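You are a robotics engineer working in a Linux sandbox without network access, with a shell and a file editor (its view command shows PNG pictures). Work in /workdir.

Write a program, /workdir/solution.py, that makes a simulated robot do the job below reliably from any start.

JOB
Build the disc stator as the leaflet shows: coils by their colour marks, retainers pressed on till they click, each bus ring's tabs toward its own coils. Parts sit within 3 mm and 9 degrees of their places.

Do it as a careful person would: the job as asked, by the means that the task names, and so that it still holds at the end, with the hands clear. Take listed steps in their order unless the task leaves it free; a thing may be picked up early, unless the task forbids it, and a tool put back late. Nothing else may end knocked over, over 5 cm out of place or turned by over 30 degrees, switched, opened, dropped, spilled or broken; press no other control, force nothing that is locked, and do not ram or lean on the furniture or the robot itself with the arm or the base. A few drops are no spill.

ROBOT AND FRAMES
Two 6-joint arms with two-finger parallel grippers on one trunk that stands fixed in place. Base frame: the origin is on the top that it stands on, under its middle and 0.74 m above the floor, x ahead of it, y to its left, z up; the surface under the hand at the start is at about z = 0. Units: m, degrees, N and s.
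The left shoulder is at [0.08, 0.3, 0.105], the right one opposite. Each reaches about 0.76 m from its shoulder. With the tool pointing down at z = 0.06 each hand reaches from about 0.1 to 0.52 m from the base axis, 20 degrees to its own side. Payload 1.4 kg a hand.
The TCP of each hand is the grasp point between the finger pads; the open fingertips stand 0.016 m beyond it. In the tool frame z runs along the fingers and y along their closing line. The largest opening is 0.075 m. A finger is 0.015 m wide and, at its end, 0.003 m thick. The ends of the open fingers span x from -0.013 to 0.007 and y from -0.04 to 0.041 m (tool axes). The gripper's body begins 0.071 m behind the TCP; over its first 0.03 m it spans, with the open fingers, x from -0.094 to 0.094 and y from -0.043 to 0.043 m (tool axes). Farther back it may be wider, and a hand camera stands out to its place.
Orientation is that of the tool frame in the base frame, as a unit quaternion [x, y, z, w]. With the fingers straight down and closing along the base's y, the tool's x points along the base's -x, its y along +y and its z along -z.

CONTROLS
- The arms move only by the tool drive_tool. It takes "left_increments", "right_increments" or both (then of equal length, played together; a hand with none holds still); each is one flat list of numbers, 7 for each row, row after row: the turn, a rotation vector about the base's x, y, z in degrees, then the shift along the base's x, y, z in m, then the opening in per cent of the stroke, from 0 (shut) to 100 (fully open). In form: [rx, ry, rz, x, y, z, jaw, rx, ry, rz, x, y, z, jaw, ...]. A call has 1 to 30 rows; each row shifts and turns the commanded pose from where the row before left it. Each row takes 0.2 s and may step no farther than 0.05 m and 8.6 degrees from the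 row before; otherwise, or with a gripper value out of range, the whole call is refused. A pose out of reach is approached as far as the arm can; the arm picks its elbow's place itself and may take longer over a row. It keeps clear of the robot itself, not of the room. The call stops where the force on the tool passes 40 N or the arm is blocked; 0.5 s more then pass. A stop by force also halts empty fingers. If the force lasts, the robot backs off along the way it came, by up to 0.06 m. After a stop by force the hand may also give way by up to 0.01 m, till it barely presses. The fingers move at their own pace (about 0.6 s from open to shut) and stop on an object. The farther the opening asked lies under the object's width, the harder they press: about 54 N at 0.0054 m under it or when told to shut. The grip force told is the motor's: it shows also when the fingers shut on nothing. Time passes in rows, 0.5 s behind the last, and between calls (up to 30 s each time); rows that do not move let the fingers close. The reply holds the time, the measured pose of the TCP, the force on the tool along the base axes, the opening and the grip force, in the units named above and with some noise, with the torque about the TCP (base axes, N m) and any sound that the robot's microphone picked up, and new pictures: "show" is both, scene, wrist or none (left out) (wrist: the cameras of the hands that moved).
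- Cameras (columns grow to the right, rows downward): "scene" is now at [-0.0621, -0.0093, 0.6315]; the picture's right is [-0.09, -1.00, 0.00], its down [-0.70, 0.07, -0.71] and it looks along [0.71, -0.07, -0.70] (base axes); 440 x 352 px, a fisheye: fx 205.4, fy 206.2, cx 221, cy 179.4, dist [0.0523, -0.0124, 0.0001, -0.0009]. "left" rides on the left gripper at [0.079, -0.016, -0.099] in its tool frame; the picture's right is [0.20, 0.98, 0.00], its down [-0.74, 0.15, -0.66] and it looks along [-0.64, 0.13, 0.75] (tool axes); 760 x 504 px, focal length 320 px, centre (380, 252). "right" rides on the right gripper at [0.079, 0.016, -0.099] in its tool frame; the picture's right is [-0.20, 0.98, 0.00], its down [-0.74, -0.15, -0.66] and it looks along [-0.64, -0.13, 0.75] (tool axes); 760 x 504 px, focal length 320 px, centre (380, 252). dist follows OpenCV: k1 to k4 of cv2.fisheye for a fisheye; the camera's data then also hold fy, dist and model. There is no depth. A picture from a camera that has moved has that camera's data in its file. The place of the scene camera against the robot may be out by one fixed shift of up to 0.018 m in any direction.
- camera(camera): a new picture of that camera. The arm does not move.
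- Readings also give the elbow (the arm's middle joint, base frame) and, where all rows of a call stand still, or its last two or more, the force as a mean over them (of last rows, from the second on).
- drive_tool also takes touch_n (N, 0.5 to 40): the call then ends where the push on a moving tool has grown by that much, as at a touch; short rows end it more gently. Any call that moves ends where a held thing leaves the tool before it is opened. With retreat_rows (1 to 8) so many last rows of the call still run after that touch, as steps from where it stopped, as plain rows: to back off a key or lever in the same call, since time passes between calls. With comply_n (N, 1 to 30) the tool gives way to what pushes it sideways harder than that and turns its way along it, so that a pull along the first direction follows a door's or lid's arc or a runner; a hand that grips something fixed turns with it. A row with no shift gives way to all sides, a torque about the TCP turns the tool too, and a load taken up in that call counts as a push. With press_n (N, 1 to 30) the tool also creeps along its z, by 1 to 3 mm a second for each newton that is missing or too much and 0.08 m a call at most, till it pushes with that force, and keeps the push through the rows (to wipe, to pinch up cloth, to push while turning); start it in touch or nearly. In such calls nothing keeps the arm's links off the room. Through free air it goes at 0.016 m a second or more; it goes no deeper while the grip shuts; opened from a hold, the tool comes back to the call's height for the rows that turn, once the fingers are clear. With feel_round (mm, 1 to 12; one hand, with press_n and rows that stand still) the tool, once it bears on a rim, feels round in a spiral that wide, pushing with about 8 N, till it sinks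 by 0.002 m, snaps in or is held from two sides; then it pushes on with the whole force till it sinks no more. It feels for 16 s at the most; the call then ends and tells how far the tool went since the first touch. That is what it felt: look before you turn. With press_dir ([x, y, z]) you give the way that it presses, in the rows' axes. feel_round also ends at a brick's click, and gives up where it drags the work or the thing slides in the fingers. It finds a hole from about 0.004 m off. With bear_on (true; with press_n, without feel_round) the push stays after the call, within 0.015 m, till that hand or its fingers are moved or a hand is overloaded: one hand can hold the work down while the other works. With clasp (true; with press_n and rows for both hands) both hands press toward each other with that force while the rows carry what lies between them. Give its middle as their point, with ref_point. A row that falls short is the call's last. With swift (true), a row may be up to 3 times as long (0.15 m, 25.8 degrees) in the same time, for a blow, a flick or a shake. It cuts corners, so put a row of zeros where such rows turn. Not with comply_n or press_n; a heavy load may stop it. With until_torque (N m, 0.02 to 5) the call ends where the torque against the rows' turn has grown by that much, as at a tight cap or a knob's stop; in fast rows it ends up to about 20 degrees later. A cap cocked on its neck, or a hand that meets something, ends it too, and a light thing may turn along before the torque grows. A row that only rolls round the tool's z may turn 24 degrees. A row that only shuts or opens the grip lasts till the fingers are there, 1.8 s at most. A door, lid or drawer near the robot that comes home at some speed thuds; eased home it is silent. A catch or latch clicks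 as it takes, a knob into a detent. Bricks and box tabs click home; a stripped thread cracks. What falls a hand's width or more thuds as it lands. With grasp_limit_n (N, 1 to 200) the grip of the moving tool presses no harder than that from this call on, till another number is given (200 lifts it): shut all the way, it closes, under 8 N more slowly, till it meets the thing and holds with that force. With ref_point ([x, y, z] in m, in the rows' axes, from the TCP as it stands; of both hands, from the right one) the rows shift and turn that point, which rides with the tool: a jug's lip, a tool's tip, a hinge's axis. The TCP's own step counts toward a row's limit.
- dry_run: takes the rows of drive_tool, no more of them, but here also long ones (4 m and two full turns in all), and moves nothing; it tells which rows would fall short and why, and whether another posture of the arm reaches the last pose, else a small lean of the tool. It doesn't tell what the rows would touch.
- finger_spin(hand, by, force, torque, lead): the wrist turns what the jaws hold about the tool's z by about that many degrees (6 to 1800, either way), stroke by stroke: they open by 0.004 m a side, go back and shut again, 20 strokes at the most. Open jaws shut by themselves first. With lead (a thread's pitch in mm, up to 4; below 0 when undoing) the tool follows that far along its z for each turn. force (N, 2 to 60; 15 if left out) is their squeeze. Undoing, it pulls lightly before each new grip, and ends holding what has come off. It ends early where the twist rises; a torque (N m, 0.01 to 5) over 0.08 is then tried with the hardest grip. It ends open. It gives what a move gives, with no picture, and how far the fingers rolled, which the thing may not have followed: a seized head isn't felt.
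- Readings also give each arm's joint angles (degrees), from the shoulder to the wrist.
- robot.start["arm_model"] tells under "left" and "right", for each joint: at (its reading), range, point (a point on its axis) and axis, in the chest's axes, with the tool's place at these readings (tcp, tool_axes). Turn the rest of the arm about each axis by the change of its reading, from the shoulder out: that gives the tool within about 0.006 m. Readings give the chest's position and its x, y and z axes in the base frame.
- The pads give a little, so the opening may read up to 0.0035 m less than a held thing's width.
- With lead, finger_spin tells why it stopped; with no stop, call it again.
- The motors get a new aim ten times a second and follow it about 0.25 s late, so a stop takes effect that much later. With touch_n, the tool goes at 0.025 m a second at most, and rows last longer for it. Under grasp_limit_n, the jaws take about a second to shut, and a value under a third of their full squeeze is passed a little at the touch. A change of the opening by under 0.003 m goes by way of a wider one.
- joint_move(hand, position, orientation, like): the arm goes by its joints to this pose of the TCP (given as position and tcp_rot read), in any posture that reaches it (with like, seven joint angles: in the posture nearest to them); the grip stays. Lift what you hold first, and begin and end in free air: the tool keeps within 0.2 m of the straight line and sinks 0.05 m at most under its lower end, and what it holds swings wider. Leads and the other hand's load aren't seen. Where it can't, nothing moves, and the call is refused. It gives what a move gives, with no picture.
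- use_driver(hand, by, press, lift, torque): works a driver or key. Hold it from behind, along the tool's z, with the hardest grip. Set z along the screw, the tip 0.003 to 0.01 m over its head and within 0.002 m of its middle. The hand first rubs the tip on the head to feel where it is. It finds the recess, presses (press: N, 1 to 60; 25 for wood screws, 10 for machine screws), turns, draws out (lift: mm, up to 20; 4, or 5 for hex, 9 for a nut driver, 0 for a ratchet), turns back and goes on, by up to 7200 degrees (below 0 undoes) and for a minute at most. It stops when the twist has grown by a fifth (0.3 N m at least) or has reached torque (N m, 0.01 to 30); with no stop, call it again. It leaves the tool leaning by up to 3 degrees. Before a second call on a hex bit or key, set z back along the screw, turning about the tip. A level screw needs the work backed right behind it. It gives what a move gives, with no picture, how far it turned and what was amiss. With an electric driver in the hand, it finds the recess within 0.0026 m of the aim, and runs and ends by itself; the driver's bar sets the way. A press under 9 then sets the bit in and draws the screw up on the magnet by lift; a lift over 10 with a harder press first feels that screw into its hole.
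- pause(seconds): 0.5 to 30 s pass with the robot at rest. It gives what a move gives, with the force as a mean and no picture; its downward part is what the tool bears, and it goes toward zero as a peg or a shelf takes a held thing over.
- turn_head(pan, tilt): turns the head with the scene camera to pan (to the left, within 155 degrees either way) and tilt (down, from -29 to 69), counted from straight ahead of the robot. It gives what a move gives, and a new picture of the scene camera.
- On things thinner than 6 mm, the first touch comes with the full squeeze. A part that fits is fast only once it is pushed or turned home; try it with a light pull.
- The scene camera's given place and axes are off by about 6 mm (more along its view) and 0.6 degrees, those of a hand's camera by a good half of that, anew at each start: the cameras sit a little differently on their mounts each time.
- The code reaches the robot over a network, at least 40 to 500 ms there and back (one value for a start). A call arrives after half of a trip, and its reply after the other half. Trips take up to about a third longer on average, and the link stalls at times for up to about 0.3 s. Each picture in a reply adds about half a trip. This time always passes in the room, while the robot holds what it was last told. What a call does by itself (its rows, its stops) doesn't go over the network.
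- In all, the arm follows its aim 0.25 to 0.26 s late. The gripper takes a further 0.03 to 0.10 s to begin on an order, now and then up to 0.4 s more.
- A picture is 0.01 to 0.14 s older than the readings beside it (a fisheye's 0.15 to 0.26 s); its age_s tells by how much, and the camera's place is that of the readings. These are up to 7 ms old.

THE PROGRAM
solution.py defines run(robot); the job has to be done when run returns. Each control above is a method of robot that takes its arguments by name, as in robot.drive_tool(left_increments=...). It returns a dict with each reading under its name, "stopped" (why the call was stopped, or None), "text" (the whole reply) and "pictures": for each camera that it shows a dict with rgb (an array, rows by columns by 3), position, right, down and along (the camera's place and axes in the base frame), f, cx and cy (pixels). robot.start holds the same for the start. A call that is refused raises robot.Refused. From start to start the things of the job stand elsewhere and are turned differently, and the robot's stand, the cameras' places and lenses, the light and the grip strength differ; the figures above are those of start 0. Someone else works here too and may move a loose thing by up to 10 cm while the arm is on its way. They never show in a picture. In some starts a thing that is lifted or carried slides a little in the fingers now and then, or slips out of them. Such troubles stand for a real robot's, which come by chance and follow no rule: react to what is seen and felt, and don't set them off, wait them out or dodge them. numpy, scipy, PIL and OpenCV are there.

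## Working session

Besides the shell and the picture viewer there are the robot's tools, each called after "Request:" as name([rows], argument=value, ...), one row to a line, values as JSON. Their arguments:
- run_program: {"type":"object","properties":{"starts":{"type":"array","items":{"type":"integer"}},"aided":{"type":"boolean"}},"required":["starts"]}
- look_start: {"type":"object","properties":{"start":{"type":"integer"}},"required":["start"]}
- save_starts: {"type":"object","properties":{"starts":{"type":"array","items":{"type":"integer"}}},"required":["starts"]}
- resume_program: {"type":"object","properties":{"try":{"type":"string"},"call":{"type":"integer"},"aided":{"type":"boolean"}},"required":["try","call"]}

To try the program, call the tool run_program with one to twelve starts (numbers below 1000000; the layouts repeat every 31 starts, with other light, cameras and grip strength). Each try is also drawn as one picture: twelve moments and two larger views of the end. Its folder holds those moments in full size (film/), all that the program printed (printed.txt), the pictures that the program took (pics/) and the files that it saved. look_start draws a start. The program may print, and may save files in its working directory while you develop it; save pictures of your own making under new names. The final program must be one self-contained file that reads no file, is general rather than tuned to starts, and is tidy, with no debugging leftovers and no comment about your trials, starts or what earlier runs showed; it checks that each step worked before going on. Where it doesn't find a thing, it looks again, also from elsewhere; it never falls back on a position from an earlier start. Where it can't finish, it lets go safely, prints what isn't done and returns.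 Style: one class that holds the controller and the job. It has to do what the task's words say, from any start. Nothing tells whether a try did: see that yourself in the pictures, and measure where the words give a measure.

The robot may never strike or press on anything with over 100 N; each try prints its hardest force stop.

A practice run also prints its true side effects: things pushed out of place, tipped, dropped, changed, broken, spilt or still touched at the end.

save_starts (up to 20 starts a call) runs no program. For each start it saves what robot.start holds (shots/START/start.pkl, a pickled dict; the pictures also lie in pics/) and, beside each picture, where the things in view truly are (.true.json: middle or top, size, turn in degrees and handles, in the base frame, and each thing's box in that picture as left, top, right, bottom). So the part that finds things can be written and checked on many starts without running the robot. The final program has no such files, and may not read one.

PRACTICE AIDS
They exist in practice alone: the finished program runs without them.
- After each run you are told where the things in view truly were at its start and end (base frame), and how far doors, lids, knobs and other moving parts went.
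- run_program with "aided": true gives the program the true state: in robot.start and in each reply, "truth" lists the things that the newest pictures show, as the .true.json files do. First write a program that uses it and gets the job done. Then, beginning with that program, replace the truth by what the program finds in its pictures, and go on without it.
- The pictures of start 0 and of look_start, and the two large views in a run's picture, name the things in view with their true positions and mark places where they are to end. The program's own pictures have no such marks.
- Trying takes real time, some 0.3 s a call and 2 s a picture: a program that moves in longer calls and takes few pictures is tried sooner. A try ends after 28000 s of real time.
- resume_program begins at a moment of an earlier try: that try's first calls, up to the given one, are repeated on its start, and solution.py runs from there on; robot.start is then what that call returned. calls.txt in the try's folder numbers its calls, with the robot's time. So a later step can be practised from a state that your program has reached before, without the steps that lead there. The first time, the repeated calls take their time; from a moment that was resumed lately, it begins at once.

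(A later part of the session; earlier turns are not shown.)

```bash
cd /workdir/src; tail -8 a_geometry.py; head -16 b_vision.py; cat c_arm.py
```

```text
    return standing(shape, pose @ aligning(rest_of(shape, pose).up, pose[2, :3]))


YOKE, LEAFLET, RETAINER = yoke_shape(), leaflet_shape(), retainer_shape()
COILS, RINGS = [coil_shape(colour) for colour in range(3)], [ring_shape(colour) for colour in range(3)]
LUMP = part_shape('unknown thing', None, [edges(lifted(polygon(24, 12), 16), 1, PLAIN)],
                  [lifted(polygon(24, 12), -16, 16)], [], rests=[])
COLUMN = Record(bodies=[prism(polygon(48, 12), 0, 450)], patches=[])

# ---------------------------------------------------------------- vision

SURE = 0.62     # the share of a part's outline that a picture must confirm


def ramp(values, start, end):
    return np.clip((values - start) / (end - start), 0, 1)


def shades(rgb, table):
    """How much each pixel looks like each shade. The greys are judged against the bluish table."""
    red, green, blue = cv2.split(rgb + 2)
    top, low = np.maximum(np.maximum(red, green), blue), np.minimum(np.minimum(red, green), blue)
    hue = (green - blue) / np.maximum(red - blue, 1)
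    light, warmth = green / float(table[1]), np.log(red / blue * float(table[2] / table[0]))

# ---------------------------------------------------------------- arms

JOINTS = [0, 1, 3, 4, 5, 6]
STROKE = 0.075
ROWS = 30                               # how many rows one call takes
CRUISE, RADII = 0.11, (0.2, 0.38)       # the height and the distances from its base at which a hand travels
HOVER = 0.04                            # how far over its grip a hand looks at a part
CARRY = 0.07                            # a part's height over the place where it is to be set down
PLAY = 0.012                            # how much wider than a part the fingers come down on it
PITCHES = (0, 12, -15, 24, -30, 34, -38, 43, -43)
TURN_COST = 40                          # what each turn weighs that a part needs to get upright
LAST_RESORT = 150                       # what a hold weighs at which the arm may have to stop short of the robot


def describe_arm(start, name):
    """An arm's model and state. Shift, bias and tip correct the model at its base, joints and tool.
    Mount and eye are the camera in the tool's frame, as it is told and as it is."""
    model, chest = start['arm_model'][name], np.array(start['chest position'])
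    axes, points = np.array(model['axis'])[JOINTS], np.array(model['point'])[JOINTS] + chest
    limits = np.radians(model['range'])[JOINTS] + np.radians([2, -2])
    limits[2, 0] = np.radians(18)
    home = np.radians(model['at'])[JOINTS]
    mount = inverse(read_pose(start, name)) @ given_pose(start['pictures'][name])
    return Record(name=name, axes=axes / np.linalg.norm(axes, axis=1, keepdims=True), points=points, home=home,
                  tool=frame(Rotation.from_matrix(np.transpose(model['tool_axes'])).as_matrix(), model['tcp'] + chest),
                  base=flat(*points[0, :2]), side=np.sign(points[0, 1]), limits=limits, shift=flat(), bias=np.zeros(6),
                  tip=flat(), mount=mount, eye=mount, angles=home, width=STROKE, opening=STROKE, held=None)


def read_pose(reply, name):
    return frame(Rotation.from_quat(reply[f'{name}_tcp_rot']).as_matrix(), reply[f'{name}_position'])


def chain(arm, angles):
    """The uncorrected model's tool pose, with the joints' axes and points."""
    pose, axes, points = np.eye(4), [], []
    for axis, point, angle in zip(arm.axes, arm.points, angles - arm.home):
        axes.append(pose[:3, :3] @ axis)
        points.append(apply(pose, point))
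        turn = spin(axis * angle)
        pose = pose @ frame(turn, point - turn @ point)
    return pose @ arm.tool, np.array(axes), np.array(points)


def unchain(arm, goal, angles):
    """The angles near the given ones at which the uncorrected model has that pose, or None."""
    for _ in range(14):
        pose, axes, points = chain(arm, angles)
        turn = Rotation.from_matrix(goal[:3, :3] @ pose[:3, :3].T).as_rotvec()
        error = np.r_[goal[:3, 3] - pose[:3, 3], 0.2 * turn]
        if np.linalg.norm(error) < 1e-5:
            return angles
        jacobian = np.c_[np.cross(axes, pose[:3, 3] - points), 0.2 * axes].T
        step = np.linalg.solve(jacobian.T @ jacobian + 1e-6 * np.eye(6), jacobian.T @ error)
        angles = angles + step * min(1, 0.5 / np.abs(step).max())
    return None


def tool_pose(arm, angles=None):
    """Where the fingers truly are at these readings."""
    return arm.shift @ chain(arm, (arm.angles if angles is None else angles) + arm.bias)[0] @ arm.tip


def solve(arm, goal, near=None, lenient=False):
    """The readings at which the fingers truly have that pose, or None if it is out of reach. Plans keep
    a margin that a lenient check, made on the way, does without."""
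    wrist = apply(goal, np.array([-0.044, 0, -0.167])) - arm.base[:3, 3]
    if np.linalg.norm(wrist[:2]) > 0.62:
        return None
    if near is None:
        near = np.radians([-bearing(wrist), 35, 75, 65, 90, (bearing(-goal[:2, 0]) - bearing(wrist) + 180) % 360 - 180])
    angles = unchain(arm, inverse(arm.shift) @ goal @ inverse(arm.tip), near + arm.bias)
    return angles - arm.bias if angles is not None and leeway(arm, angles - arm.bias) > -1.5 * lenient else None


def leeway(arm, angles):
    """How many degrees the joint that is nearest to a limit has left."""
    return np.degrees(np.minimum(angles - arm.limits[:, 0], arm.limits[:, 1] - angles).min())


def ease(arm, angles):
    """Below zero near a joint's limit, or with the elbow so straight that the sagging arm cannot be held."""
    return min(0, leeway(arm, angles), np.degrees(angles[2]) - 34)


def ascent(arm, angles, height):
    """The postures that lead up, as steeply as the arm can with ease, to where a hand travels."""
    pose, path = tool_pose(arm, angles), [angles]
    for _ in range(70):
        out = pose[:3, 3] * (1, 1, 0) - arm.base[:3, 3]
        radius = np.linalg.norm(out)
        low, aside = pose[2, 3] < height - 0.005, not RADII[0] <= radius <= RADII[1]
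        across = frame(place=out / radius * (0.01 if radius < RADII[0] else -0.01)) @ pose
        upright = pose @ nudge(0.05 / (np.hypot(*pose[2, :2]) + 1e-9) * np.r_[0, 0, 0, pose[2, 1], -pose[2, 0], 0])
        steps = [(low, raised(pose, 0.01)), (low and aside, raised(across, 0.02)), (aside, across),
                 ((low or aside) and pose[2, 2] > -0.998, upright), (low, across)]
        for pose in (step for wanted, step in steps if wanted):
            angles = solve(arm, pose, path[-1], True)
            if angles is not None and ease(arm, angles) > ease(arm, path[-1]) - 0.01:
                path.append(angles)
                break
        else:
            break
    return path


def route(arm, goal):
    """The postures that lead up, across and down to the given one."""
    hang = apply(arm.held.pose, arm.held.shape.corners)[:, 2].max() if arm.held else 0
    height = CRUISE + max(0, hang - 0.03)
    up, down = ascent(arm, arm.angles, height), ascent(arm, goal, height)
    for angles in np.linspace(up[-1], down[-1], 8)[1:-1]:
        pose = tool_pose(arm, angles)
        higher = solve(arm, raised(pose, max(0, height - 0.005 - pose[2, 3])), angles)
        up.append(angles if higher is None else higher)
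    return up[1:] + down[::-1]


def paced(arm, path, pace):
    """One posture for each row that eases through the given ones, at most so far a row."""
    knots = [arm.angles]
    for angles in path:
        knots += list(np.linspace(knots[-1], angles, 2 + int(np.abs(angles - knots[-1]).max() / 0.05))[1:])
    poses = [chain(arm, angles)[0] for angles in knots]
    steps = np.array([offset(before, after) for before, after in zip(poses, poses[1:])])
    lengths = np.maximum(np.linalg.norm(steps[:, :3], axis=1), 0.32 * np.linalg.norm(steps[:, 3:], axis=1))
    along = np.r_[0, np.cumsum(lengths + 1e-9)]
    speeds = np.arange(1., int(along[-1] / pace) + 4)
    stations = np.cumsum(np.minimum(np.minimum(speeds, speeds[::-1]), 3))
    stations *= along[-1] / stations[-1]
    return np.transpose([np.interp(stations, along, joint) for joint in np.transpose(knots)])


def batches(arm, postures):
    """The arguments of the calls that lead through the postures, in the robot's steps of 0.1 mm and 0.1 degrees."""
    rows, at = [], chain(arm, arm.angles)[0]
    for pose in (chain(arm, angles)[0] for angles in postures):
        turn = Rotation.from_matrix(pose[:3, :3] @ at[:3, :3].T).as_rotvec(degrees=True).round(1)
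        shift = (pose[:3, 3] - at[:3, 3]).round(4)
        at = frame(spin(np.radians(turn)) @ at[:3, :3], at[:3, 3] + shift)
        rows.append([*turn, *shift, 100 * arm.opening / STROKE])
    return [{f'{arm.name}_increments': np.ravel(rows[first:first + ROWS]).tolist()} for first in range(0, len(rows), ROWS)]


def backed(tool, distance):
    """A tool's pose moved up, square to the fingers' closing line."""
    up = UP - tool[:3, 1] * tool[2, 1]
    return frame(place=distance * up / np.linalg.norm(up)) @ tool


def grip_pose(pose, way, pitch):
    """The tool in the frame of a part that lies so, for one of its grips and a forward pitch of the fingers."""
    upright = pose[2, 2] > 0.9
    ahead = np.cross(way.axis, UP if upright else pose[2, :3])
    ahead /= np.linalg.norm(ahead)
    aim, depth = (np.interp(pitch, (-30, 0, 30), (-6, -1.5, 6)), way.depth) if upright else (0, 4 * MM)
    tool = pointing(0, pitch)
    tip = apply(tool, np.array([[-5.9, 0, 16], [6, 0, 16], [aim, 0, 16]]) * MM)
    return (frame(np.c_[ahead, way.axis, np.cross(ahead, way.axis)], way.centre)
            @ flat(-tip[2, 0], z=-depth - tip[:2, 2].min()) @ tool)


def headroom(tool, opening):
    """How far the hand keeps over the table."""
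    return min(apply(tool, finger_points(opening))[:, 2].min(), apply(tool, HAND_POINTS)[:, 2].min() - 3 * MM)


def clearance(points, things):
    """How far the points keep from the things, at the least."""
    gaps = [(apply(inverse(pose), points) @ planes[:, :3].T + planes[:, 3]).max(1).min()
            for shape, pose in things for planes in shape.bodies]
    return min(gaps, default=1)


def strain(arm, pose, openings, things, room, lenient=False):
    """How awkward a pose is for an arm: 0 with that much room all round, infinite if it can't be taken."""
    least = -1.5 * MM if lenient else MM
    angles = solve(arm, pose, None, lenient) if headroom(pose, openings[-1]) > least else None
    if angles is None:
        return np.inf
    points = apply(pose, np.vstack([HAND_POINTS] + [finger_points(opening) for opening in openings]))
    gap = min(clearance(points, things), points[:len(HAND_POINTS), 2].min())
    shortfalls = 1 - np.array([leeway(arm, angles) / 10, np.degrees(angles[2]) / 40, gap / room])
    return np.inf if gap < least else np.maximum(shortfalls, 0) @ (2, 8, 8)


def stroke_strain(arm, pose, lift, *terms):
    """The strain of coming down onto a pose from so much higher."""
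    low = strain(arm, pose, *terms)
    return low if np.isinf(low) else low + strain(arm, backed(pose, lift), *terms)


def landings(shape, tool, width):
    """The poses in which a part so held can be let go on the table, each with the pose that it then tips
    into; the best first. The last resort is to let go with the fingers straight down."""
    options, back = [], -tool[:3, 2]
    for way, share in product(shape.rests + [rest(back, 3, 0)], (0, 0.5, 1)):
        pitch = np.degrees(np.arccos(np.clip(way.up @ back, -1, 1)))
        slack = min(share * way.slack, pitch)
        if pitch - slack <= 44 and (slack > 0 or share == 0):
            up = spin(offset(flat(), aligning(way.up, back))[3:] * slack / max(pitch, 1e-6)) @ way.up
            pose = standing(shape, aligning(up, UP))
            fall = max(0, 1.1 * MM - headroom(pose @ tool, width + PLAY))
            if fall < 3.5 * MM or way.turns == 3:
                options.append(Record(pose=raised(pose, fall), final=standing(shape, pose @ aligning(way.up, up)),
                                      cost=TURN_COST * way.turns + (pitch - slack) / 6 + slack / 4 + 3 * fall / MM))
    return sorted(options, key=lambda option: option.cost)
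```

```bash
cd /workdir/src; sed -n 1,345p d_job.py
```

```text
# ---------------------------------------------------------------- the job

class StatorBuilder:
    """Finds the parts, fits them to the yoke one by one and checks each. An action that goes wrong
    raises RuntimeError; the next one is then chosen from what the cameras show."""

    def __init__(self, robot):
        self.robot = robot
        self.arms = [describe_arm(robot.start, name) for name in ('left', 'right')]
        self.clicked = False    # whether a catch was last heard to take, rather than to let go
        self.read(robot.start)
        self.tables = {}        # the table's colour as each camera sees it
        self.yoke = self.leaflet = None
        self.scene_shift = flat()
        self.stator = YOKE      # the yoke's shape with the parts that are on their seats
        self.loose = []         # the other things on the table, in the base frame
        self.lost = None        # where a part was when it got away
        self.missed = []        # the tool's poses at which the present part could not be gripped
        self.shifts = 0         # how often the present part has been set down
        self.seat_costs = {}
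        self.sides = cycle((80, -80, 0))
        teeth = [flat(yaw=60 * k) @ flat(PIN_RADIUS * MM) for k in range(6)]
        seats = [(COILS[k % 3], teeth[k], COIL_SEAT) for k in (0, 3, 1, 4, 2, 5)]
        seats += [(RETAINER, tooth, TOOTH_TOP) for tooth in teeth]
        seats += [(RINGS[colour], flat(yaw=60 * colour), HUB_TOP + 8 * colour) for colour in range(3)]
        self.seats = [Record(shape=shape, pose=raised(place, height * MM + shape.half)) for shape, place, height in seats]

    def build(self):
        try:
            self.prepare()
            while self.seats:
                self.fit_next()
        except (RuntimeError, LookupError, self.robot.Refused) as trouble:
            print(f'Stopped: {trouble}.')
        for action, arm in product((self.set_down, self.set_down, self.let_go, self.park), self.arms):
            if arm.held or action == self.park:
                with suppress(RuntimeError, self.robot.Refused):
                    action(arm)
        print('Not fitted: ' + ', '.join(seat.shape.name for seat in self.seats) if self.seats else 'The stator is built.')

    def prepare(self):
        for arm in self.arms:
            self.calibrate_camera(arm)
            self.park(arm)
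        scene = self.scene_view()
        guess = self.find_yoke(scene)
        turns = [flat(0.58, 0.1, yaw=yaw) for yaw in range(-24, 25, 2)]
        self.leaflet = search(scene, LEAFLET, turns, grid(0.007, 0.15, 0.35, 0), 0.01)[0][1]
        places = [self.calibrate_arm(arm, guess) for arm in self.arms]
        middle = np.mean(places, axis=0)
        for arm, place in zip(self.arms, places):
            arm.shift = frame(place=middle - place)
        self.scene_shift = frame(place=middle - guess[:3, 3])
        self.yoke, self.leaflet = frame(self.yoke[:3, :3], middle), self.scene_shift @ self.leaflet
        self.survey()

    def fit_next(self):
        """Works on till one more part is on its seat."""
        shape, count = self.seats[0].shape, len(self.seats)
        self.missed, self.shifts = [], 0
        for _ in range(40):
            try:
                self.advance(shape)
            except RuntimeError as trouble:
                print(f'Planning afresh for a {shape.name}: {trouble}.')
            if len(self.seats) < count:
                print(f'Fitted a {shape.name}.')
                return
        raise RuntimeError(f'a {shape.name} could not be fitted')

    def advance(self, shape):
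        """Takes the next action that brings a part of that shape nearer to a seat."""
        self.seat_costs = {}
        arm = next((arm for arm in self.arms if arm.held), None)
        if arm is None:
            self.find(shape)
            if self.free(shape):
                self.pick(*self.choose_part(shape))
            return
        seat = self.choose_seat(arm, arm.held.shape, inverse(arm.held.pose), arm.held.width, True)
        if arm.held.shape is shape and arm.held.tries and np.isfinite(seat.cost):
            arm.held.tries -= 1
            self.insert(arm, seat.seat, seat.pose)
        else:
            self.set_down(arm)
            if self.shifts > 1:
                self.look_at(self.yoke, next(self.sides))

    def free(self, shape):
        return [seat for seat in self.seats if seat.shape is shape]

    def spare(self, shape):
        return [part for part in self.loose if part.shape is shape]

    # ------------------------------------------------------------ motion

    def read(self, reply):
        self.reply, sound = reply, reply.get('heard') or ''
        if 'snap' in sound or 'pop' in sound:
            self.clicked = 'pop' not in sound
        for arm in self.arms:
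            told = np.radians(reply[f'{arm.name}_joint angles'])[JOINTS]
            angles = unchain(arm, read_pose(reply, arm.name), told)
            arm.angles, arm.width = told if angles is None else angles, reply[f'{arm.name}_grip_width']

    def drive(self, arm, postures, **options):
        """Sends one row for each posture. Tells whether nothing stopped the arm."""
        for batch in batches(arm, postures):
            self.read(self.robot.drive_tool(**batch, **options))
            if arm.held and (arm.width < 5 * MM or 'left the tool' in self.reply['text']):
                self.lost, arm.held = tool_pose(arm), None
                self.set_jaws(arm, STROKE)
                raise RuntimeError('it slipped out of the fingers')
            if self.reply['stopped']:
                return False
        return True

    def move(self, arm, *goals, pace=0.01, **options):
        """Goes straight from pose to pose, as far as they are in reach. Tells whether nothing stopped it."""
        path = [arm.angles]
        for pose in (start @ nudge(share * offset(start, goal)) for start, goal in zip((tool_pose(arm),) + goals, goals)
                     for share in np.linspace(0, 1, 2 + int(distance(start, goal) / 0.005))[1:]):
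            angles = solve(arm, pose, path[-1], True)
            if angles is None:
                break
            path.append(angles)
        return self.drive(arm, paced(arm, path, pace), **options)

    def approach(self, arm, goal):
        """Comes down onto a pose close by, as the sticky joints then come to rest alike each time."""
        above = backed(goal, max(5 * MM, tool_pose(arm)[2, 3] - goal[2, 3] - 2 * MM))
        return self.move(arm, above, goal, pace=0.003, touch_n=12)

    def travel(self, arm, goal):
        """Goes up, across and down to a pose, with the other arm parked."""
        self.make_way(arm)
        self.cross(arm, goal)

    def cross(self, arm, goal):
        angles = solve(arm, goal, None, True)
        if angles is None:
            raise RuntimeError('the place is out of reach')
        for _ in range(3):
            if self.drive(arm, paced(arm, route(arm, angles), 0.04)) and alike(goal, tool_pose(arm), 0.02, 5):
                return
            if self.reply['stopped'] and 'left the tool' not in self.reply['text']:
                break
        raise RuntimeError('the arm was held up on its way')

    def is_clear(self, arm, goal):
        """Whether the arm would keep off the robot's body and the parked arm on its way to a pose in reach."""
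        self.make_way(arm)
        postures = paced(arm, route(arm, solve(arm, goal, None, True)), 0.04)
        batch = batches(arm, postures[::-(len(postures) // ROWS + 1)][::-1])[0]
        return 'would meet' not in self.robot.dry_run(**batch)['text']

    def make_way(self, arm):
        for other in self.arms:
            if other is not arm:
                self.park(other)

    def park(self, arm):
        goal = arm.base @ flat(yaw=40 * arm.side) @ flat(0.21, z=0.13) @ pointing(0)
        if distance(tool_pose(arm), goal) > 0.04:
            self.cross(arm, goal)

    def set_jaws(self, arm, opening):
        arm.opening = min(opening, STROKE)
        self.drive(arm, [arm.angles] * 3)

    # ------------------------------------------------------------ calibration

    def calibrate_camera(self, arm):
        """Finds how the camera sits on its mount from the outline of the open fingers, over another
        background if need be."""
        picture, fingers = self.robot.start['pictures'][arm.name], finger_shape(arm.width)
        self.tables[arm.name] = make_view(picture, given_pose(picture)).table
        for heading in (30, -20, 60, 0):
            view = make_view(picture, arm.mount, self.tables[arm.name])
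            guess = search(view, fingers, [flat()], grid(1.5 * MM, 12 * MM, 12 * MM, 12 * MM), MM)[0][1]
            found = fit(view, fingers, guess, [], (5, 5, 5, 0.25, 0.25, 0.25))
            if found.share > 0.85:
                arm.eye = inverse(found.pose) @ arm.mount
                return
            self.cross(arm, arm.base @ flat(yaw=heading * arm.side) @ flat(0.24, z=0.14) @ pointing(0))
            picture = self.robot.camera(camera=arm.name)['pictures'][arm.name]
        raise RuntimeError(f'the {arm.name} camera does not show its fingers')

    def find_yoke(self, scene):
        turns = [flat(0.33, 0.05, yaw=yaw) for yaw in range(0, 180, 10)]
        for pan in (-15, 35, 10):
            score, pose = search(scene, YOKE, turns, grid(0.008, 0.22, 0.4, 0), 0.007)[0]
            if score > 0.25:
                turns = [pose @ flat(yaw=yaw) for yaw in range(-6, 7, 2)]
                return search(scene, YOKE, turns, grid(0.002, 0.01, 0.01, 0), 0.005)[0][1]
            scene = self.scene_view(pan)
        raise LookupError('the yoke is not in sight')

    def calibrate_arm(self, arm, guess):
        """Fits the errors of an arm's readings to views of the yoke from several postures. Gives the
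        yoke's place as that arm has it."""
        sights, self.yoke = [], guess
        for turn, back, pitch, lean in ((0, 0.02, 0, 0), (55, 0.1, 10, 0), (95, 0.02, 0, 8), (0, 0.14, 5, -8),
                                        (-55, 0.08, 0, 8), (-95, 0.02, 0, -8), (-20, 0.06, 20, 0), (25, -0.03, 0, 0)):
            pose = self.viewpoint(arm, self.yoke, turn, back, pitch, lean)
            if pose is not None:
                with suppress(RuntimeError):
                    self.travel(arm, pose)
                view = self.snap(arm)
                found = self.seek_yoke(view, self.in_hand(arm), 0.06, 5)
                if found.share > 0.6 and found.count > 60:
                    sights.append((arm.angles, inverse(view.pose) @ found.pose, found.information))
                    self.adjust(arm, sights, guess)
        if len(sights) < 2:
            raise LookupError(f'the {arm.name} hand does not find the yoke')
        return self.yoke[:3, 3]

    def adjust(self, arm, sights, guess):
        """Solves for the joints' offsets, the tool's offset and the yoke's place."""
        spread = np.r_[np.radians([1, 1, 1, 1.5, 2.5, 2.5]), [3 * MM] * 3, np.radians([0.4] * 3), 0.015, 0.015, 8]
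        play = np.diag(np.r_[[0.6 * MM] * 3, np.radians([0.12] * 3)] ** 2)
        weights = [np.linalg.inv(np.linalg.cholesky(np.linalg.inv(information + np.eye(6)) + play))
                   for _, _, information in sights]

        def misfit(scaled):
            values = scaled * spread
            arm.bias, arm.tip = values[:6], arm.eye @ nudge(values[6:12]) @ inverse(arm.eye)
            self.yoke = guess @ flat(*values[12:14], yaw=values[14])
            return np.concatenate([weight @ offset(tool_pose(arm, angles) @ arm.eye @ seen, self.yoke)
                                   for weight, (angles, seen, _) in zip(weights, sights)] + [scaled])

        return misfit(least_squares(misfit, np.zeros(15), loss='soft_l1', f_scale=2).x)

    # ------------------------------------------------------------ looking

    def snap(self, arm):
        picture = self.robot.camera(camera=arm.name)['pictures'][arm.name]
        angles = unchain(arm, given_pose(picture) @ inverse(arm.mount), arm.angles)
        arm.angles = arm.angles if angles is None else angles
        return make_view(picture, tool_pose(arm) @ arm.eye, self.tables[arm.name])

    def scene_view(self, pan=10):
        picture = self.robot.turn_head(pan=pan, tilt=58)['pictures']['scene']
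        view = make_view(picture, self.scene_shift @ given_pose(picture), self.tables.get('scene'))
        self.tables['scene'] = view.table
        return view

    def in_hand(self, arm):
        """The fingers and what they hold, as shapes and poses."""
        tool = tool_pose(arm)
        return [(finger_shape(arm.width), tool)] + ([(arm.held.shape, tool @ arm.held.pose)] if arm.held else [])

    def known(self, without=None):
        """The things on the table whose shapes are known, with their poses."""
        parts = [(part.shape, part.pose) for part in self.loose if part is not without and part.shape is not LUMP]
        return parts + [(self.stator, self.yoke), (LEAFLET, self.leaflet)]

    def obstacles(self, near, without=None):
        """Everything that stands on the table near a pose, as shapes and poses."""
        things = [(part.shape, self.grounded(part.shape, part.pose)) for part in self.loose if part is not without]
        things += [(self.stator, levelled(self.yoke)), (COLUMN, flat())] + [(COLUMN, arm.base) for arm in self.arms]
        return [(shape, pose) for shape, pose in things if apart(pose, near) < 0.25] + [(LEAFLET, self.leaflet)]

    def on_table(self, shape, pose):
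        """Whether a loose part lies on the table alone."""
        return apart(pose, self.yoke) > YOKE_RADIUS and rest_of(shape, pose) is not None

    def grounded(self, shape, pose):
        """A loose part's pose without the error in height and tilt of the view that showed it."""
        return settled(shape, pose) if self.on_table(shape, pose) else pose

    def seek_yoke(self, view, others, span, tilt):
        turns = [levelled(self.yoke) @ flat(yaw=yaw) for yaw in range(-12, 13, 4)]
        guess = search(view, self.stator, turns, grid(0.003, span, span, 0), 0.003, others)[0][1]
        return fit(view, self.stator, guess, others, (10, 10, 3 * tilt, tilt, tilt, 5), (14, 10, 8, 5, 3, 3))

    def track_yoke(self, arm, view):
        """Updates the yoke's pose to what this view shows. Tells whether it was made out. The parts on it
        help to find it, but they have play, so its own edges decide."""
        hand, bare = self.in_hand(arm), Record(edges=YOKE.edges, bodies=self.stator.bodies)
        found = fit(view, self.stator, levelled(self.yoke), hand, (4, 4, 3, 0.8, 0.8, 1.5), (8, 5, 3, 3))
        if found.share < 0.6:
            found = max(found, self.seek_yoke(view, hand, 0.11, 2), key=lambda entry: entry.share)
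        if found.share < 0.5 or found.count < 40:
            return False
        self.yoke = fit(view, bare, found.pose, hand, (1, 1, 1, 0.4, 0.4, 0.4), (3, 2, 2)).pose
        return True

    def track_held(self, arm, view):
        """Updates how the held part lies in the fingers. Tells whether it was made out."""
        tool, held, fingers = tool_pose(arm), arm.held, self.in_hand(arm)[:1]
        found = fit(view, held.shape, tool @ held.pose, fingers, (0.7, 0.7, 0.7, 1, 1, 2))
        if found.share < 0.75:
            tip = flat(z=0.012)
            turns = [tool @ tip @ nudge([0, 0, 0, 0, pivot, 0]) @ inverse(tip) @ held.pose
                     for pivot in np.radians(np.arange(-42, 43, 6))]
            shifts = grid(1.5 * MM, 12 * MM, 1.5 * MM, 12 * MM) @ tool[:3, :3].T
            fits = [fit(view, held.shape, pose, fingers, (5, 5, 5, 10, 10, 10))
                    for _, pose in search(view, held.shape, turns, shifts, 1.2 * MM, fingers)[:4]]
            found = max(fits + [found], key=lambda entry: entry.count * entry.share)
        if found.share > 0.55:
            held.pose = inverse(tool) @ found.pose
        return found.share > 0.55

    def viewpoint(self, arm, target, turn=0, back=0, pitch=0, lean=0):
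        """A pose from which the hand's camera sees a place on the table, or None."""
        heading = bearing(target[:2, 3] - arm.base[:2, 3]) + turn
        for farther, pitched in product(np.arange(0, 0.25, 0.03), (pitch, pitch + 12)):
            pose = flat(*target[:2, 3], CRUISE, heading) @ flat(-back - farther) @ pointing(0, pitched, lean)
            if strain(arm, pose, [STROKE], self.obstacles(pose), 0.012) < 2 and self.is_clear(arm, pose):
                return pose
        return None

    def look_at(self, target, turn=0, sought=None):
        """Looks at a place with the nearer hand, from the given side if it can."""
        for arm, more in product(sorted(self.arms, key=lambda arm: apart(arm.base, target)), (0, 40, -40, 80, -80, 120, -120)):
            pose = self.viewpoint(arm, target, turn + more)
            if pose is not None:
                arm.opening = STROKE
                with suppress(RuntimeError):
                    self.travel(arm, pose)
                self.notice(arm, self.snap(arm), sought)
                return

    def notice(self, arm, view, sought=None):
        """Updates all that a hand's view shows. A sought shape is also looked for on top of other things."""
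        found = fit(view, LEAFLET, self.leaflet, self.in_hand(arm), (15, 15, 0.5, 0.2, 0.2, 3), (20, 10, 4, 2))
        if found.count >= 12 and found.share > 0.7:
            self.leaflet = levelled(found.pose)
        tracked = apart(self.yoke, view.pose) < 0.25 and image_of(view, self.yoke[None, :3, 3])[1] and self.track_yoke(arm, view)
        if tracked and sought is not RETAINER:
            for seat in self.free(sought):
                if self.height_on(arm, view, seat) < 3 * MM:
                    self.fill(seat)
        for part in list(self.loose):
            if apart(part.pose, view.pose) < 0.35:
                self.review(arm, view, part)
        for shapes in (*zip(COILS, RINGS), [RETAINER]):
            anywhere = any(shape is sought for shape in shapes)
            self.discover(arm, view, shapes, anywhere, 0 if anywhere and tracked else YOKE_RADIUS + 0.012)

    def review(self, arm, view, part):
        """Measures a known part anew, or forgets it, if the view shows enough of its place."""
        shape, pose, others = part.shape, self.grounded(part.shape, part.pose), self.in_hand(arm) + self.known(part)
```

```bash
cd /workdir/src; sed -n 346,700p d_job.py; cat debug.py exp_f.py
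```

```text
        if len(visible(view, shape, pose, others)) < 0.4 * len(facing(view, shape, pose)):
            return
        self.forget(part)
        if shape is not LUMP:
            found = max((fit(view, shape, start, others, (5, 5, 4, 2, 2, 5)) for start in (pose, part.pose)),
                        key=lambda entry: entry.share)
            if found.share < 0.8:
                pixel = image_of(view, pose[None, :3, 3])[0][0]
                again = identify(view, [shape], pixel, others, not self.on_table(shape, pose))
                found = again if again.shape and again.share > found.share + 0.05 else found
            if found.share > SURE:
                self.record(shape, right_way_up(view, shape, found.pose, others), view)

    def discover(self, arm, view, shapes, anywhere, keep_off):
        """Identifies the patches of one shade that aren't known things, as far as they keep off the yoke."""
        tried = []
        for _ in range(12):
            others = self.in_hand(arm) + self.known()
            places = ((pixel, flat(*ground(view, pixel, 0.012))) for pixel in blobs(view, shapes[0].shade, others, anywhere))
            pixel, place = next(((pixel, place) for pixel, place in places
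                                 if apart(place, view.pose) < 0.35 and apart(place, self.yoke) >= keep_off
                                 and all(np.linalg.norm(pixel - other) > 8 for other in tried)), (None, None))
            if pixel is None:
                return
            tried.append(pixel)
            found = identify(view, shapes, pixel, others, anywhere)
            if found.shape and apart(found.pose, self.yoke) >= keep_off - 0.005:
                self.record(found.shape, right_way_up(view, found.shape, found.pose, others), view)
            elif apart(place, self.yoke) > 0.125 and all(apart(place, part.pose) > 0.045 for part in self.loose):
                self.loose.append(Record(shape=LUMP, pose=standing(LUMP, place), view=view))

    def record(self, shape, pose, view=None):
        """Notes a loose part, in place of what was thought to lie there."""
        self.loose = [part for part in self.loose
                      if apart(part.pose, pose) > (0.05 if part.shape is LUMP else 0.022 * (part.shape.shade == shape.shade))]
        self.loose.append(Record(shape=shape, pose=pose, view=view))

    def forget(self, part):
        self.loose = [other for other in self.loose if other is not part]

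    def survey(self):
        """Has a hand look at every patch in the scene camera's picture that is not a known part."""
        for arm in self.arms:
            self.park(arm)
        scene, fixed = self.scene_view(), [(self.stator, self.yoke), (LEAFLET, self.leaflet)]
        hints = [(flat(*ground(scene, pixel, 0.012)), shade) for shade in range(4) for pixel in blobs(scene, shade, fixed)]
        for place, shade in sorted(hints, key=lambda hint: -hint[0][1, 3]):
            if (min(apart(place, arm.base) for arm in self.arms) < 0.7 and apart(place, self.yoke) > YOKE_RADIUS + 0.008
                    and all(part.shape.shade != shade or apart(part.pose, place) > 0.03 for part in self.loose)):
                self.look_at(place)

    def find(self, shape):
        """Looks again, and from elsewhere, till a part is known for each free seat of that shape."""
        def lacking():
            return len(self.spare(shape)) < len(self.free(shape))

        if lacking() and self.lost is not None:
            self.look_at(self.lost, 0, shape)
        if lacking():
            self.survey()
        places = [part.pose for part in self.spare(LUMP)] + [self.yoke] + [self.lost] * (self.lost is not None)
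        sweep = [(arm.base @ flat(yaw=heading * arm.side) @ flat(radius), 0)
                 for radius, heading in product((0.3, 0.45, 0.17), (40, 0, 75, -40, -80)) for arm in self.arms]
        for place, turn in [(place, turn) for turn in (0, 80, -80) for place in places] + sweep:
            if lacking():
                self.look_at(place, turn, shape)
        self.lost = None
        if lacking() and not self.spare(shape):
            raise LookupError(f'no {shape.name} is found')

    # ------------------------------------------------------------ planning

    def seat_strain(self, arm, shape, target, tool, lenient=False):
        """The strain of lowering a part, with the tool so on it, to a pose in the yoke's frame."""
        if tool[2, 2] > -np.cos(np.radians(27)):
            return np.inf
        lift, width = shape.entry + shape.half + 12 * MM - target[2, 3], shape.grips[0].width
        return stroke_strain(arm, levelled(self.yoke) @ target @ tool, lift, (width, width + 6 * MM),
                             self.obstacles(self.yoke), 2.8 * MM, lenient)

    def choose_seat(self, arm, shape, tool, width, lenient=False):
        """The free seat, and the part's pose on it, that an arm reaches best with its tool so on the part."""
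        best = Record(cost=np.inf)
        for seat, turn in product(self.free(shape), range(0, 360, shape.repeat)):
            if width == shape.grips[0].width and best.cost > 0.5:
                cost = self.seat_strain(arm, shape, seat.pose @ flat(yaw=turn), tool, lenient)
                best = Record(cost=cost, seat=seat, pose=seat.pose @ flat(yaw=turn)) if cost < best.cost else best
        return best

    def seat_cost(self, arm, shape, tool, width):
        """The cost of the best seat, which is the same for all holds that the part's symmetry makes alike."""
        tool = flat(yaw=-((bearing(tool[:2, 1]) + 1) // shape.repeat * shape.repeat)) @ tool
        key = arm.name, shape.name, *tool.round(3).ravel()
        if key not in self.seat_costs:
            self.seat_costs[key] = self.choose_seat(arm, shape, tool, width).cost + 3 * apart(arm.base, self.yoke)
        return self.seat_costs[key]

    def best_hold(self, arm, shape, pose, bound, part=None):
        """The hold on a part lying so that leads to a seat most easily, if any costs less than the bound.
        A detour is a hold by which the part is first set down elsewhere, or turned."""
        best, things, lying = Record(cost=bound, tool=None), self.obstacles(pose, part), rest_of(shape, pose)
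        detour = 12 * (1 + self.shifts)
        least = detour + TURN_COST * (lying.turns - 1) if lying and lying.turns else 0
        stubs = [(Record(bodies=shape.bodies[1:]), flat())]
        for pitch, way in product(PITCHES, shape.grips):
            cost = abs(pitch) / 6 + way.cost
            if cost + least >= best.cost or abs(pose[2, :3] @ way.axis) > 0.6:
                continue
            tool = grip_pose(pose, way, pitch)
            if clearance(apply(tool, finger_points(way.width + PLAY)), stubs) > MM:
                cost += stroke_strain(arm, pose @ tool, HOVER, [way.width + PLAY], things, 0.008)
                cost += 15 * sum(alike(pose @ tool, other, 0.015, 10) for other in self.missed)
                if cost + least < best.cost:
                    onward = direct = self.seat_cost(arm, shape, tool, way.width)
                    if direct > detour and cost + detour < best.cost:
                        onward = min(direct, detour + landings(shape, tool, way.width)[0].cost)
                    if part and cost + onward < best.cost and not self.is_clear(arm, pose @ tool):
                        cost += LAST_RESORT
                    if cost + onward < best.cost:
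                        best = Record(cost=cost + onward, tool=tool, width=way.width, direct=onward == direct)
        return best

    def choose_part(self, shape):
        """The arm, the part and the hold that lead to a seat most easily. A part that has fallen on the
        yoke comes first; if none can be gripped, what lies in the way is moved."""
        wanted = sorted(self.spare(shape), key=lambda part: apart(part.pose, self.yoke))
        named = [part for part in self.loose if part.shape is not LUMP]
        strays = [part for part in named if apart(part.pose, self.yoke) < YOKE_RADIUS + part.shape.radius / 2]
        others = [part for part in named if part.shape is not shape and any(apart(part.pose, one.pose) < 0.09 for one in wanted)]
        for parts in (strays, wanted, others):
            best = None, None, Record(cost=np.inf)
            for part, arm in sorted(product(parts, self.arms), key=lambda pair: apart(pair[0].pose, pair[1].base)):
                hold = self.best_hold(arm, part.shape, self.grounded(part.shape, part.pose), best[2].cost - 0.5, part)
                best = best if hold.tool is None else (arm, part, hold)
            if best[0]:
                return best
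        self.look_at(wanted[0].pose, next(self.sides), shape)
        raise RuntimeError('no hand can grip it where it lies')

    def is_bare(self, place, shape, margin):
        return apart(place, self.yoke) > YOKE_RADIUS + shape.radius + margin and all(
            apart(place, part.pose) > part.shape.radius + shape.radius + margin for part in self.loose)

    def choose_spot(self, arm):
        """A free place for the held part from which the way to a seat is short: the pose in which it is
        let go, and the one in which it then lies."""
        shape, tool = arm.held.shape, inverse(arm.held.pose)
        fitter = min(self.arms, key=lambda one: min(self.seat_cost(one, shape, grip_pose(flat(), way, pitch), way.width)
                                                    for way, pitch in product(shape.grips[:2], PITCHES[:3])))
        places = [flat(x, y) for x, y, _ in grid(0.03, 0.18, 0.45, 0) + (0.29, 0.1, 0)]
        places = sorted((place for place in places if self.is_bare(place, shape, 0.03)),
                        key=lambda place: sum((apart(place, one.base) - 0.28) ** 2 for one in (arm, fitter)))
        for landing in landings(shape, tool, arm.held.width):
            best, count = Record(cost=np.inf), 0
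            for place, turn in product(places, (0, 45, -45, 90, -90)):
                place = place @ flat(yaw=bearing(place[:2, 3] - arm.base[:2, 3]) - bearing(-(landing.pose @ tool)[:2, 0]) + turn)
                cost = stroke_strain(arm, place @ landing.pose @ tool, CARRY, [arm.held.width + PLAY], self.obstacles(place), 0.008)
                if cost < min(6, best.cost):
                    cost += min(self.best_hold(one, shape, place @ landing.final, min(best.cost, 200) - cost).cost
                                for one in self.arms)
                    if cost < best.cost - 0.1 and self.is_clear(arm, place @ landing.pose @ tool):
                        best = Record(cost=cost, pose=place @ landing.pose, final=place @ landing.final)
                    count += 1
                    if best.cost < 2 + count / 3 or count > 40:
                        break
            if np.isfinite(best.cost):
                return best
        raise RuntimeError('there is no free place for it')

    # ------------------------------------------------------------ handling

    def refind(self, arm, shape, pose):
        """Looks at the part that lay at that pose; gives it and its pose, turned as it was."""
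        view = self.snap(arm)
        self.notice(arm, view)
        options = [(part, part.pose @ flat(yaw=turn) @ flip) for part in self.spare(shape) if part.view is view
                   for turn in range(0, 360, shape.repeat) for flip in [flat()] + [FLIP] * (not len(shape.signs.edges))]
        options = [(part, now) for part, now in options if alike(pose, now, 0.035, 15)]
        if not options:
            self.lost = pose
            raise RuntimeError('it is no longer as it lay')
        return min(options, key=lambda option: np.linalg.norm(offset(pose, option[1]) * (1, 1, 1, 0.01, 0.01, 0.01)))

    def pick(self, arm, part, hold):
        shape, pose, opening = part.shape, self.grounded(part.shape, part.pose), hold.width + PLAY
        self.missed.append(pose @ hold.tool)
        arm.opening = STROKE
        self.travel(arm, backed(pose @ hold.tool, HOVER))
        part, pose = self.refind(arm, shape, pose)
        if np.isinf(strain(arm, self.grounded(shape, pose) @ hold.tool, [opening], self.obstacles(pose, part), MM, True)):
            raise RuntimeError('there is no room for the fingers')
        arm.opening = min(opening, STROKE)
        self.move(arm, backed(pose @ hold.tool, HOVER - 0.008))
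        self.move(arm, backed(pose @ hold.tool, MM), touch_n=10)
        for attempt in range(5):
            part, pose = self.refind(arm, shape, pose)
            if alike(pose @ hold.tool, tool_pose(arm), (2 + 0.4 * attempt) * MM, 2.5 + attempt):
                break
            if attempt == 4 or self.reply[f'{arm.name}_ft_force'][2] > 15:
                self.move(arm, backed(tool_pose(arm), HOVER))
                raise RuntimeError('the fingers do not get around it')
            self.approach(arm, pose @ hold.tool)
        self.set_jaws(arm, 0)
        if abs(arm.width - hold.width + MM) > 4 * MM:
            self.set_jaws(arm, opening)
            raise RuntimeError('the fingers did not close on it')
        self.forget(part)
        self.missed.pop()
        held = inverse(tool_pose(arm)) @ pose
        held[1, 3] = inverse(hold.tool)[1, 3]
        arm.held = Record(shape=shape, pose=held, width=hold.width, tries=2 * hold.direct)
        self.move(arm, backed(tool_pose(arm), HOVER))
        self.track_held(arm, self.snap(arm))

    def release(self, arm, play, lift):
        width, arm.held = arm.held.width, None
        self.set_jaws(arm, width + play)
        self.move(arm, backed(tool_pose(arm), lift))

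    def let_go(self, arm):
        """Lowers the held part onto whatever lies below it."""
        self.press(arm, 0.2, 4)
        self.release(arm, PLAY, HOVER)

    def set_down(self, arm):
        """Puts the held part on a bare piece of the table, as nearly upright as the hold allows."""
        held = arm.held
        spot, pose = self.choose_spot(arm), held.pose
        self.travel(arm, raised(spot.pose, CARRY) @ inverse(held.pose))
        view = self.snap(arm)
        self.track_held(arm, view)
        self.notice(arm, view)
        if not self.is_bare(spot.pose, held.shape, 0.015):
            raise RuntimeError('the place chosen for it is taken')
        if not alike(pose, held.pose, 0.01, 8):
            raise RuntimeError('it has shifted in the fingers')
        if self.move(arm, raised(spot.pose, 0.015) @ inverse(held.pose), touch_n=8):
            self.move(arm, raised(spot.pose, -0.02) @ inverse(held.pose), pace=0.002, touch_n=4)
        self.shifts += 1
        self.lost = spot.final
        self.record(held.shape, tool_pose(arm) @ held.pose @ inverse(spot.pose) @ spot.final)
        self.release(arm, PLAY, HOVER + 0.005)
        self.set_jaws(arm, STROKE)
        self.notice(arm, self.snap(arm))

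    def misplacement(self, arm, target):
        """How the held part lies off a pose in the yoke's frame, by a new picture that shows both."""
        view = self.snap(arm)
        if not self.track_held(arm, view):
            raise RuntimeError('it is not made out in the fingers')
        if not self.track_yoke(arm, view):
            raise RuntimeError('the yoke is not made out')
        return offset(self.yoke @ target, tool_pose(arm) @ arm.held.pose)

    def line_up(self, arm, target, height):
        """Brings the held part so high over a pose in the yoke's frame."""
        above = raised(target, height)
        for attempt in range(12):
            error = self.misplacement(arm, above)
            if np.isinf(self.seat_strain(arm, arm.held.shape, target, inverse(arm.held.pose), True)):
                raise RuntimeError('the hand cannot bring it onto that seat as it is held')
            if (np.linalg.norm(error[:2]) < (0.6 + 0.1 * attempt) * MM and abs(error[2]) < 2.5 * MM
                    and np.abs(error[3:]).max() < np.radians(1.5 + 0.15 * attempt)):
                return
            left = error * np.r_[[0.25 * (np.linalg.norm(error[:2]) < 2 * MM)] * 2, 0, 0, 0, 0]
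            self.approach(arm, self.yoke @ above @ nudge(left) @ inverse(arm.held.pose))
        raise RuntimeError('it does not line up with its seat')

    def press(self, arm, depth, force):
        """Goes down till the push has grown by that force."""
        self.move(arm, raised(tool_pose(arm), -depth), pace=0.003, touch_n=force)

    def insert(self, arm, seat, target):
        """Lowers the held part onto a seat and lets go. A retainer must click, or be seen to lie as low
        as one that has."""
        shape = arm.held.shape
        entry = shape.entry + shape.half - target[2, 3]
        self.travel(arm, levelled(self.yoke) @ raised(target, entry + 12 * MM) @ inverse(arm.held.pose))
        for _ in range(3):
            self.line_up(arm, target, entry + 3 * MM)
            self.clicked = False
            for force in (6, 12):
                self.press(arm, entry + 13 * MM, force)
                height = 0 if self.clicked else self.misplacement(arm, target)[2]
                if not 3.5 * MM < height < entry - MM:
                    break
            if height < 4 * MM:
                break
            self.move(arm, raised(tool_pose(arm), entry + 8 * MM - height), touch_n=10)
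        else:
            raise RuntimeError('it does not go onto its seat')
        self.release(arm, 6 * MM, entry + 12 * MM)
        height = self.inspect(arm, seat)
        if shape is RETAINER and (self.clicked or height < 4 * MM):
            self.press_home(arm, seat)
            height = self.inspect(arm, seat)
        if not (self.clicked or height < 1.6 * MM if shape is RETAINER else height < 3 * MM):
            self.lost = self.yoke
            raise RuntimeError('it is not seen on its seat')
        self.fill(seat)

    def press_home(self, arm, seat):
        """Presses on a retainer's top with the shut fingertips, which cannot draw it out of its catch again."""
        opening, points = arm.opening, apply(tool_pose(arm), finger_points(0))
        tip = points[points[:, 2] < points[:, 2].min() + MM].mean(axis=0)
        above = frame(place=raised(self.yoke @ seat.pose, seat.shape.half + 12 * MM)[:3, 3] - tip) @ tool_pose(arm)
        self.move(arm, above)
        self.set_jaws(arm, 0)
        for force in (8, 16):
            self.press(arm, 0.035, force)
            if self.clicked:
                break
        self.move(arm, raised(tool_pose(arm), 0.016))
        self.set_jaws(arm, opening)

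    def inspect(self, arm, seat):
        view = self.snap(arm)
        self.track_yoke(arm, view)
        return self.height_on(arm, view, seat)

    def height_on(self, arm, view, seat):
        """How high over a seat the view shows its part; infinite if it isn't there."""
        target = self.yoke @ seat.pose
        found = fit(view, seat.shape, target, self.in_hand(arm) + [(self.stator, self.yoke)], (1, 1, 5, 2, 2, 3))
        height = offset(target, found.pose)[2]
        seen = found.share > 0.55 and found.count >= 25 and alike(raised(target, max(height, 0)), found.pose, 3 * MM, 6)
        return height if seen else np.inf

    def fill(self, seat):
        self.seats = [other for other in self.seats if other is not seat]
        self.loose = [part for part in self.loose if distance(part.pose, self.yoke @ seat.pose) > 0.01]
        self.stator = joined([(self.stator, flat()), (seat.shape, seat.pose)])


def run(robot):
    StatorBuilder(robot).build()


# ======== development logging ========
import pickle as _pk, time as _tm, functools as _ft
np.set_printoptions(suppress=True, linewidth=220, precision=2)
_S = Record(n=0, depth=0, pics=[], last=None, t0=_tm.time(), quiet=0)
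_F = open('dbg.txt', 'w'); _print = print
def _p(*a): _print('  ' * _S.depth + ' '.join(str(x) for x in a), file=_F, flush=True)
def print(*a):
    _p(*a)
    if not a[0].startswith('Fitted'): _print(f'#{_S.n}', *a)
def _o(e): return str(np.r_[e[:3] * 1e3, np.degrees(e[3:])].round(2))
def _w(T): return str(np.r_[T[:3, 3] * 1e3, bearing(T[:2, 0]), np.degrees(np.arccos(np.clip(T[2, 2], -1, 1)))].round(1))
class _Robot:
    def __init__(s, r): s.r = r; s.start = r.start; s.Refused = r.Refused
    def __getattr__(s, k):
        def f(**kw):
            _S.n += 1
            out = getattr(s.r, k)(**kw)
            extra = [l for l in out['text'].split('\n') if not l.startswith(('left_', 'right_', 'time', 'chest', 'head', 'left joints', 'right joints'))]
            if k == 'drive_tool' and extra:
                h = 'left' if 'left_increments' in kw else 'right'
                _p(f'#{_S.n}', {a: b for a, b in kw.items() if 'incr' not in a}, 'F', out[h + '_ft_force'], 'z', out[h + '_position'][2], 'w', out[h + '_grip_width'], ' | '.join(extra).replace('the force on the tool changed by as much as was asked; the commanded pose now lies on the row\'s line, as far along as the tool got', 'TOUCH')[:230])
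            elif k == 'dry_run' and 'every row' not in out['text']: _p(f'#{_S.n} DRY', out['text'][-170:])
            elif 'heard' in out['text'] or 'heard' in out: _p(f'#{_S.n}', k, 'HEARD', out.get('heard'), extra)
            if 'truth' in out: _S.truth = out['truth']
            return out
        return f
def _wrap(name, before=None, after=None, nest=False):
    g = getattr(StatorBuilder, name)
    @_ft.wraps(g)
    def f(self, *a, **k):
        t = _tm.process_time(); st = before(self, *a, **k) if before else None
        _S.depth += nest
        try: r = g(self, *a, **k)
        finally: _S.depth -= nest
        _S.dt = _tm.process_time() - t
        if after: after(self, r, st, *a, **k)
        return r
    setattr(StatorBuilder, name, f)
_fit = fit
def fit(view, shape, pose, others, spread, *a):
    _S.last = r = _fit(view, shape, pose, others, spread, *a)
    if hasattr(view, 'log'): view.log.append((getattr(shape, 'name', 'leaflet' if shape is LEAFLET else 'yoke'), pose, r.pose, r.share, r.count))
    return r
def _snap(self, v, st, arm):
    v.log = []; v.n = _S.n
    _S.pics.append(dict(n=_S.n, hand=arm.name, pose=v.pose, table=v.table, tool=tool_pose(arm), width=arm.width, log=v.log, yoke=self.yoke, angles=arm.angles, leaflet=self.leaflet,
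                        held=arm.held and (arm.held.shape.name, arm.held.pose), fitted=list(_S.fitted), loose=[(p.shape.name, p.pose) for p in self.loose]))
_S.fitted = []
_wrap('snap', after=_snap)
_wrap('calibrate_camera', after=lambda s, r, st, arm: _p('camera', arm.name, _o(offset(arm.mount, arm.eye)), _S.last.share))
_wrap('adjust', after=lambda s, r, st, arm, sg, *a: _p('adjust', arm.name, len(sg), 'share %.2f %d' % (_S.last.share, _S.last.count), 'rms %.2f' % np.sqrt(np.mean(r[:-15] ** 2)), np.degrees(arm.bias), _o(offset(np.eye(4), arm.tip)), _w(s.yoke)))
_wrap('survey', lambda s, *a: _p('survey'), lambda s, r, st, *a: _p('leaflet', _w(s.leaflet), *['\n    ' + p.shape.name + _w(p.pose) for p in s.loose]), 1)
_wrap('look_at', lambda s, t, turn=0, sought=None: _p(f'#{_S.n} look', _w(t), turn, sought and sought.name))
def _nt(s, r, st, arm, v, *a):
    gone = [p for p in st if not any(q.shape is p.shape and distance(p.pose, q.pose) < 0.02 for q in s.loose)]
    new = [p for p in s.loose if not any(q.shape is p.shape and distance(p.pose, q.pose) < 0.02 and abs(p.pose[2, 2] - q.pose[2, 2]) < 0.1 for q in st)]
    _S.pics[-1]['after'] = [(p.shape.name, p.pose) for p in s.loose if p.view is v]
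    if gone or new or _S.dt > 2: _p(f'  #{_S.n} notice cpu {_S.dt:.1f}', *['-' + p.shape.name + _w(p.pose) for p in gone], *['+' + p.shape.name + _w(p.pose) for p in new])
_wrap('notice', lambda s, *a: list(s.loose), _nt)
_wrap('choose_part', after=lambda s, r, st, *a: _p(f'#{_S.n} t={s.reply["time"]} choose', r[0].name, r[1].shape.name, _w(r[1].pose), 'pitch %.0f' % np.degrees(np.arcsin(-(r[1].pose @ r[2].tool)[2, 0])), 'w', r[2].width, 'cost %.1f cpu %.1f' % (r[2].cost, _S.dt)))
_wrap('choose_spot', after=lambda s, r, st, arm: _p('spot', _w(r.pose), '->', _w(r.final), 'pitch %.0f' % np.degrees(np.arcsin(-(r.pose @ inverse(arm.held.pose))[2, 0])), 'cost %.1f cpu %.1f' % (r.cost, _S.dt)))
_wrap('pick', nest=1)
_wrap('refind', after=lambda s, r, st, arm, *a: _p(f'#{_S.n} refind', _w(r[1]), 'tool', _w(tool_pose(arm)), 'cpu %.1f' % _S.dt))
def _best(v, name): return '%.2f %d' % max([(l[3], l[4]) for l in v.log if l[0] == name] or [(0, 0)])
_wrap('track_held', lambda s, arm, v, *a: arm.held.pose, lambda s, r, st, arm, v, *a: _p(f'#{_S.n} held', _o(offset(st, arm.held.pose)), _best(v, arm.held.shape.name), 'w', arm.width, '' if r else 'NOT SEEN'))
def _ty(s, r, st, arm, v):
    m = ''
    if arm.held and getattr(_S, 'seat', None) is not None: m = 'ERR ' + _o(offset(s.yoke @ _S.seat, tool_pose(arm) @ arm.held.pose))
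    if arm.held or not r or _S.dt > 0.5: _p(f'   #{_S.n} yoke', _w(s.yoke), '/'.join('%.2f %d' % l[3:] for l in v.log if l[0] == 'yoke'), m, '' if r else 'NOT SEEN', 'cpu %.1f' % _S.dt)
_wrap('track_yoke', after=_ty)
def _ins(s, arm, seat, target): _S.seat = target; _p(f'#{_S.n} insert', arm.name, 'seat', _w(target), 'held', _w(inverse(arm.held.pose)))
_wrap('insert', _ins, nest=1)
_wrap('set_down', lambda s, *a: _p(f'#{_S.n} set down'), nest=1)
def _ck(s, r, st, arm, v, seat, *a):
    _p(f'#{_S.n} CHECK {r * 1e3:.2f} {_S.last.share:.2f} {_S.last.count}', _o(offset(s.yoke @ seat.pose, _S.last.pose)), 'clicked' * s.clicked)
_wrap('height_on', after=_ck)
_wrap('fill', after=lambda s, r, st, seat: _S.fitted.append((seat.shape.name, seat.pose)))
_wrap('press_home', lambda s, *a: _p(f'#{_S.n} press home'), nest=1)
def run(robot):
    try: StatorBuilder(_Robot(robot)).build()
    finally:
        _pk.dump(_S.pics, open('log.pkl', 'wb')); print('cpu %.0f real %.0f' % (_tm.process_time(), _tm.time() - _S.t0))

_prepare = StatorBuilder.prepare
def _tumble(self):
    _prepare(self)
    rng = np.random.default_rng(int(abs(self.yoke[0, 3]) * 1e6))
    spots = []
    for shape in (RETAINER, RETAINER, RETAINER, COILS[0], COILS[1], COILS[2]):
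        try:
            opts = []
            for part, arm, way, p0 in product(self.spare(shape), self.arms, shape.grips[:2] if shape is not RETAINER else shape.grips, (43, -43, 34, -30)):
                if apart(part.pose, arm.base) > 0.45 or any(apart(part.pose, s) < 0.05 for s in spots) or part.pose[2, 2] < 0.9: continue
                pose = self.grounded(shape, part.pose); tool = grip_pose(pose, way, p0)
                c = stroke_strain(arm, pose @ tool, HOVER, [way.width + PLAY], self.obstacles(pose, part), 0.008)
                if c > 4: continue
                for p1 in (75, 65, 55, 45):
                    drop = flat(*pose[:2, 3], 0.075) @ pointing(bearing(np.cross((pose @ tool)[:3, 1], UP)), -np.sign(p0) * p1)
                    if strain(arm, drop, [STROKE], self.obstacles(pose, part), 0.008) < 6:
                        opts.append((c / 4 - (abs(p0) + p1) / 10 + rng.uniform(0, 1), arm, part, Record(tool=tool, width=way.width, direct=True), drop, p0, p1)); break
            if not opts: _p('no option', shape.name); continue
            _, arm, part, hold, drop, p0, p1 = min(opts, key=lambda o: o[0])
            place = levelled(part.pose); self.missed = []
            self.pick(arm, part, hold)
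            self.move(arm, raised(tool_pose(arm), 0.03)); self.move(arm, drop, pace=0.03)
            arm.held = None; self.set_jaws(arm, STROKE)
            spots.append(place); _p('DROP', shape.name, _w(place), p0, p1)
            for turn in (0, 70, -70):
                self.look_at(place, turn, shape)
            spots += [p.pose for p in self.spare(shape) if p.pose[2, 2] < 0.9]
        except RuntimeError as e:
            _p('ERR', e)
            for arm in self.arms:
                if arm.held: arm.held = None; self.set_jaws(arm, STROKE)
    _p('TUMBLED', *['\n    ' + p.shape.name + _w(p.pose) for p in self.loose])
StatorBuilder.prepare = _tumble
```

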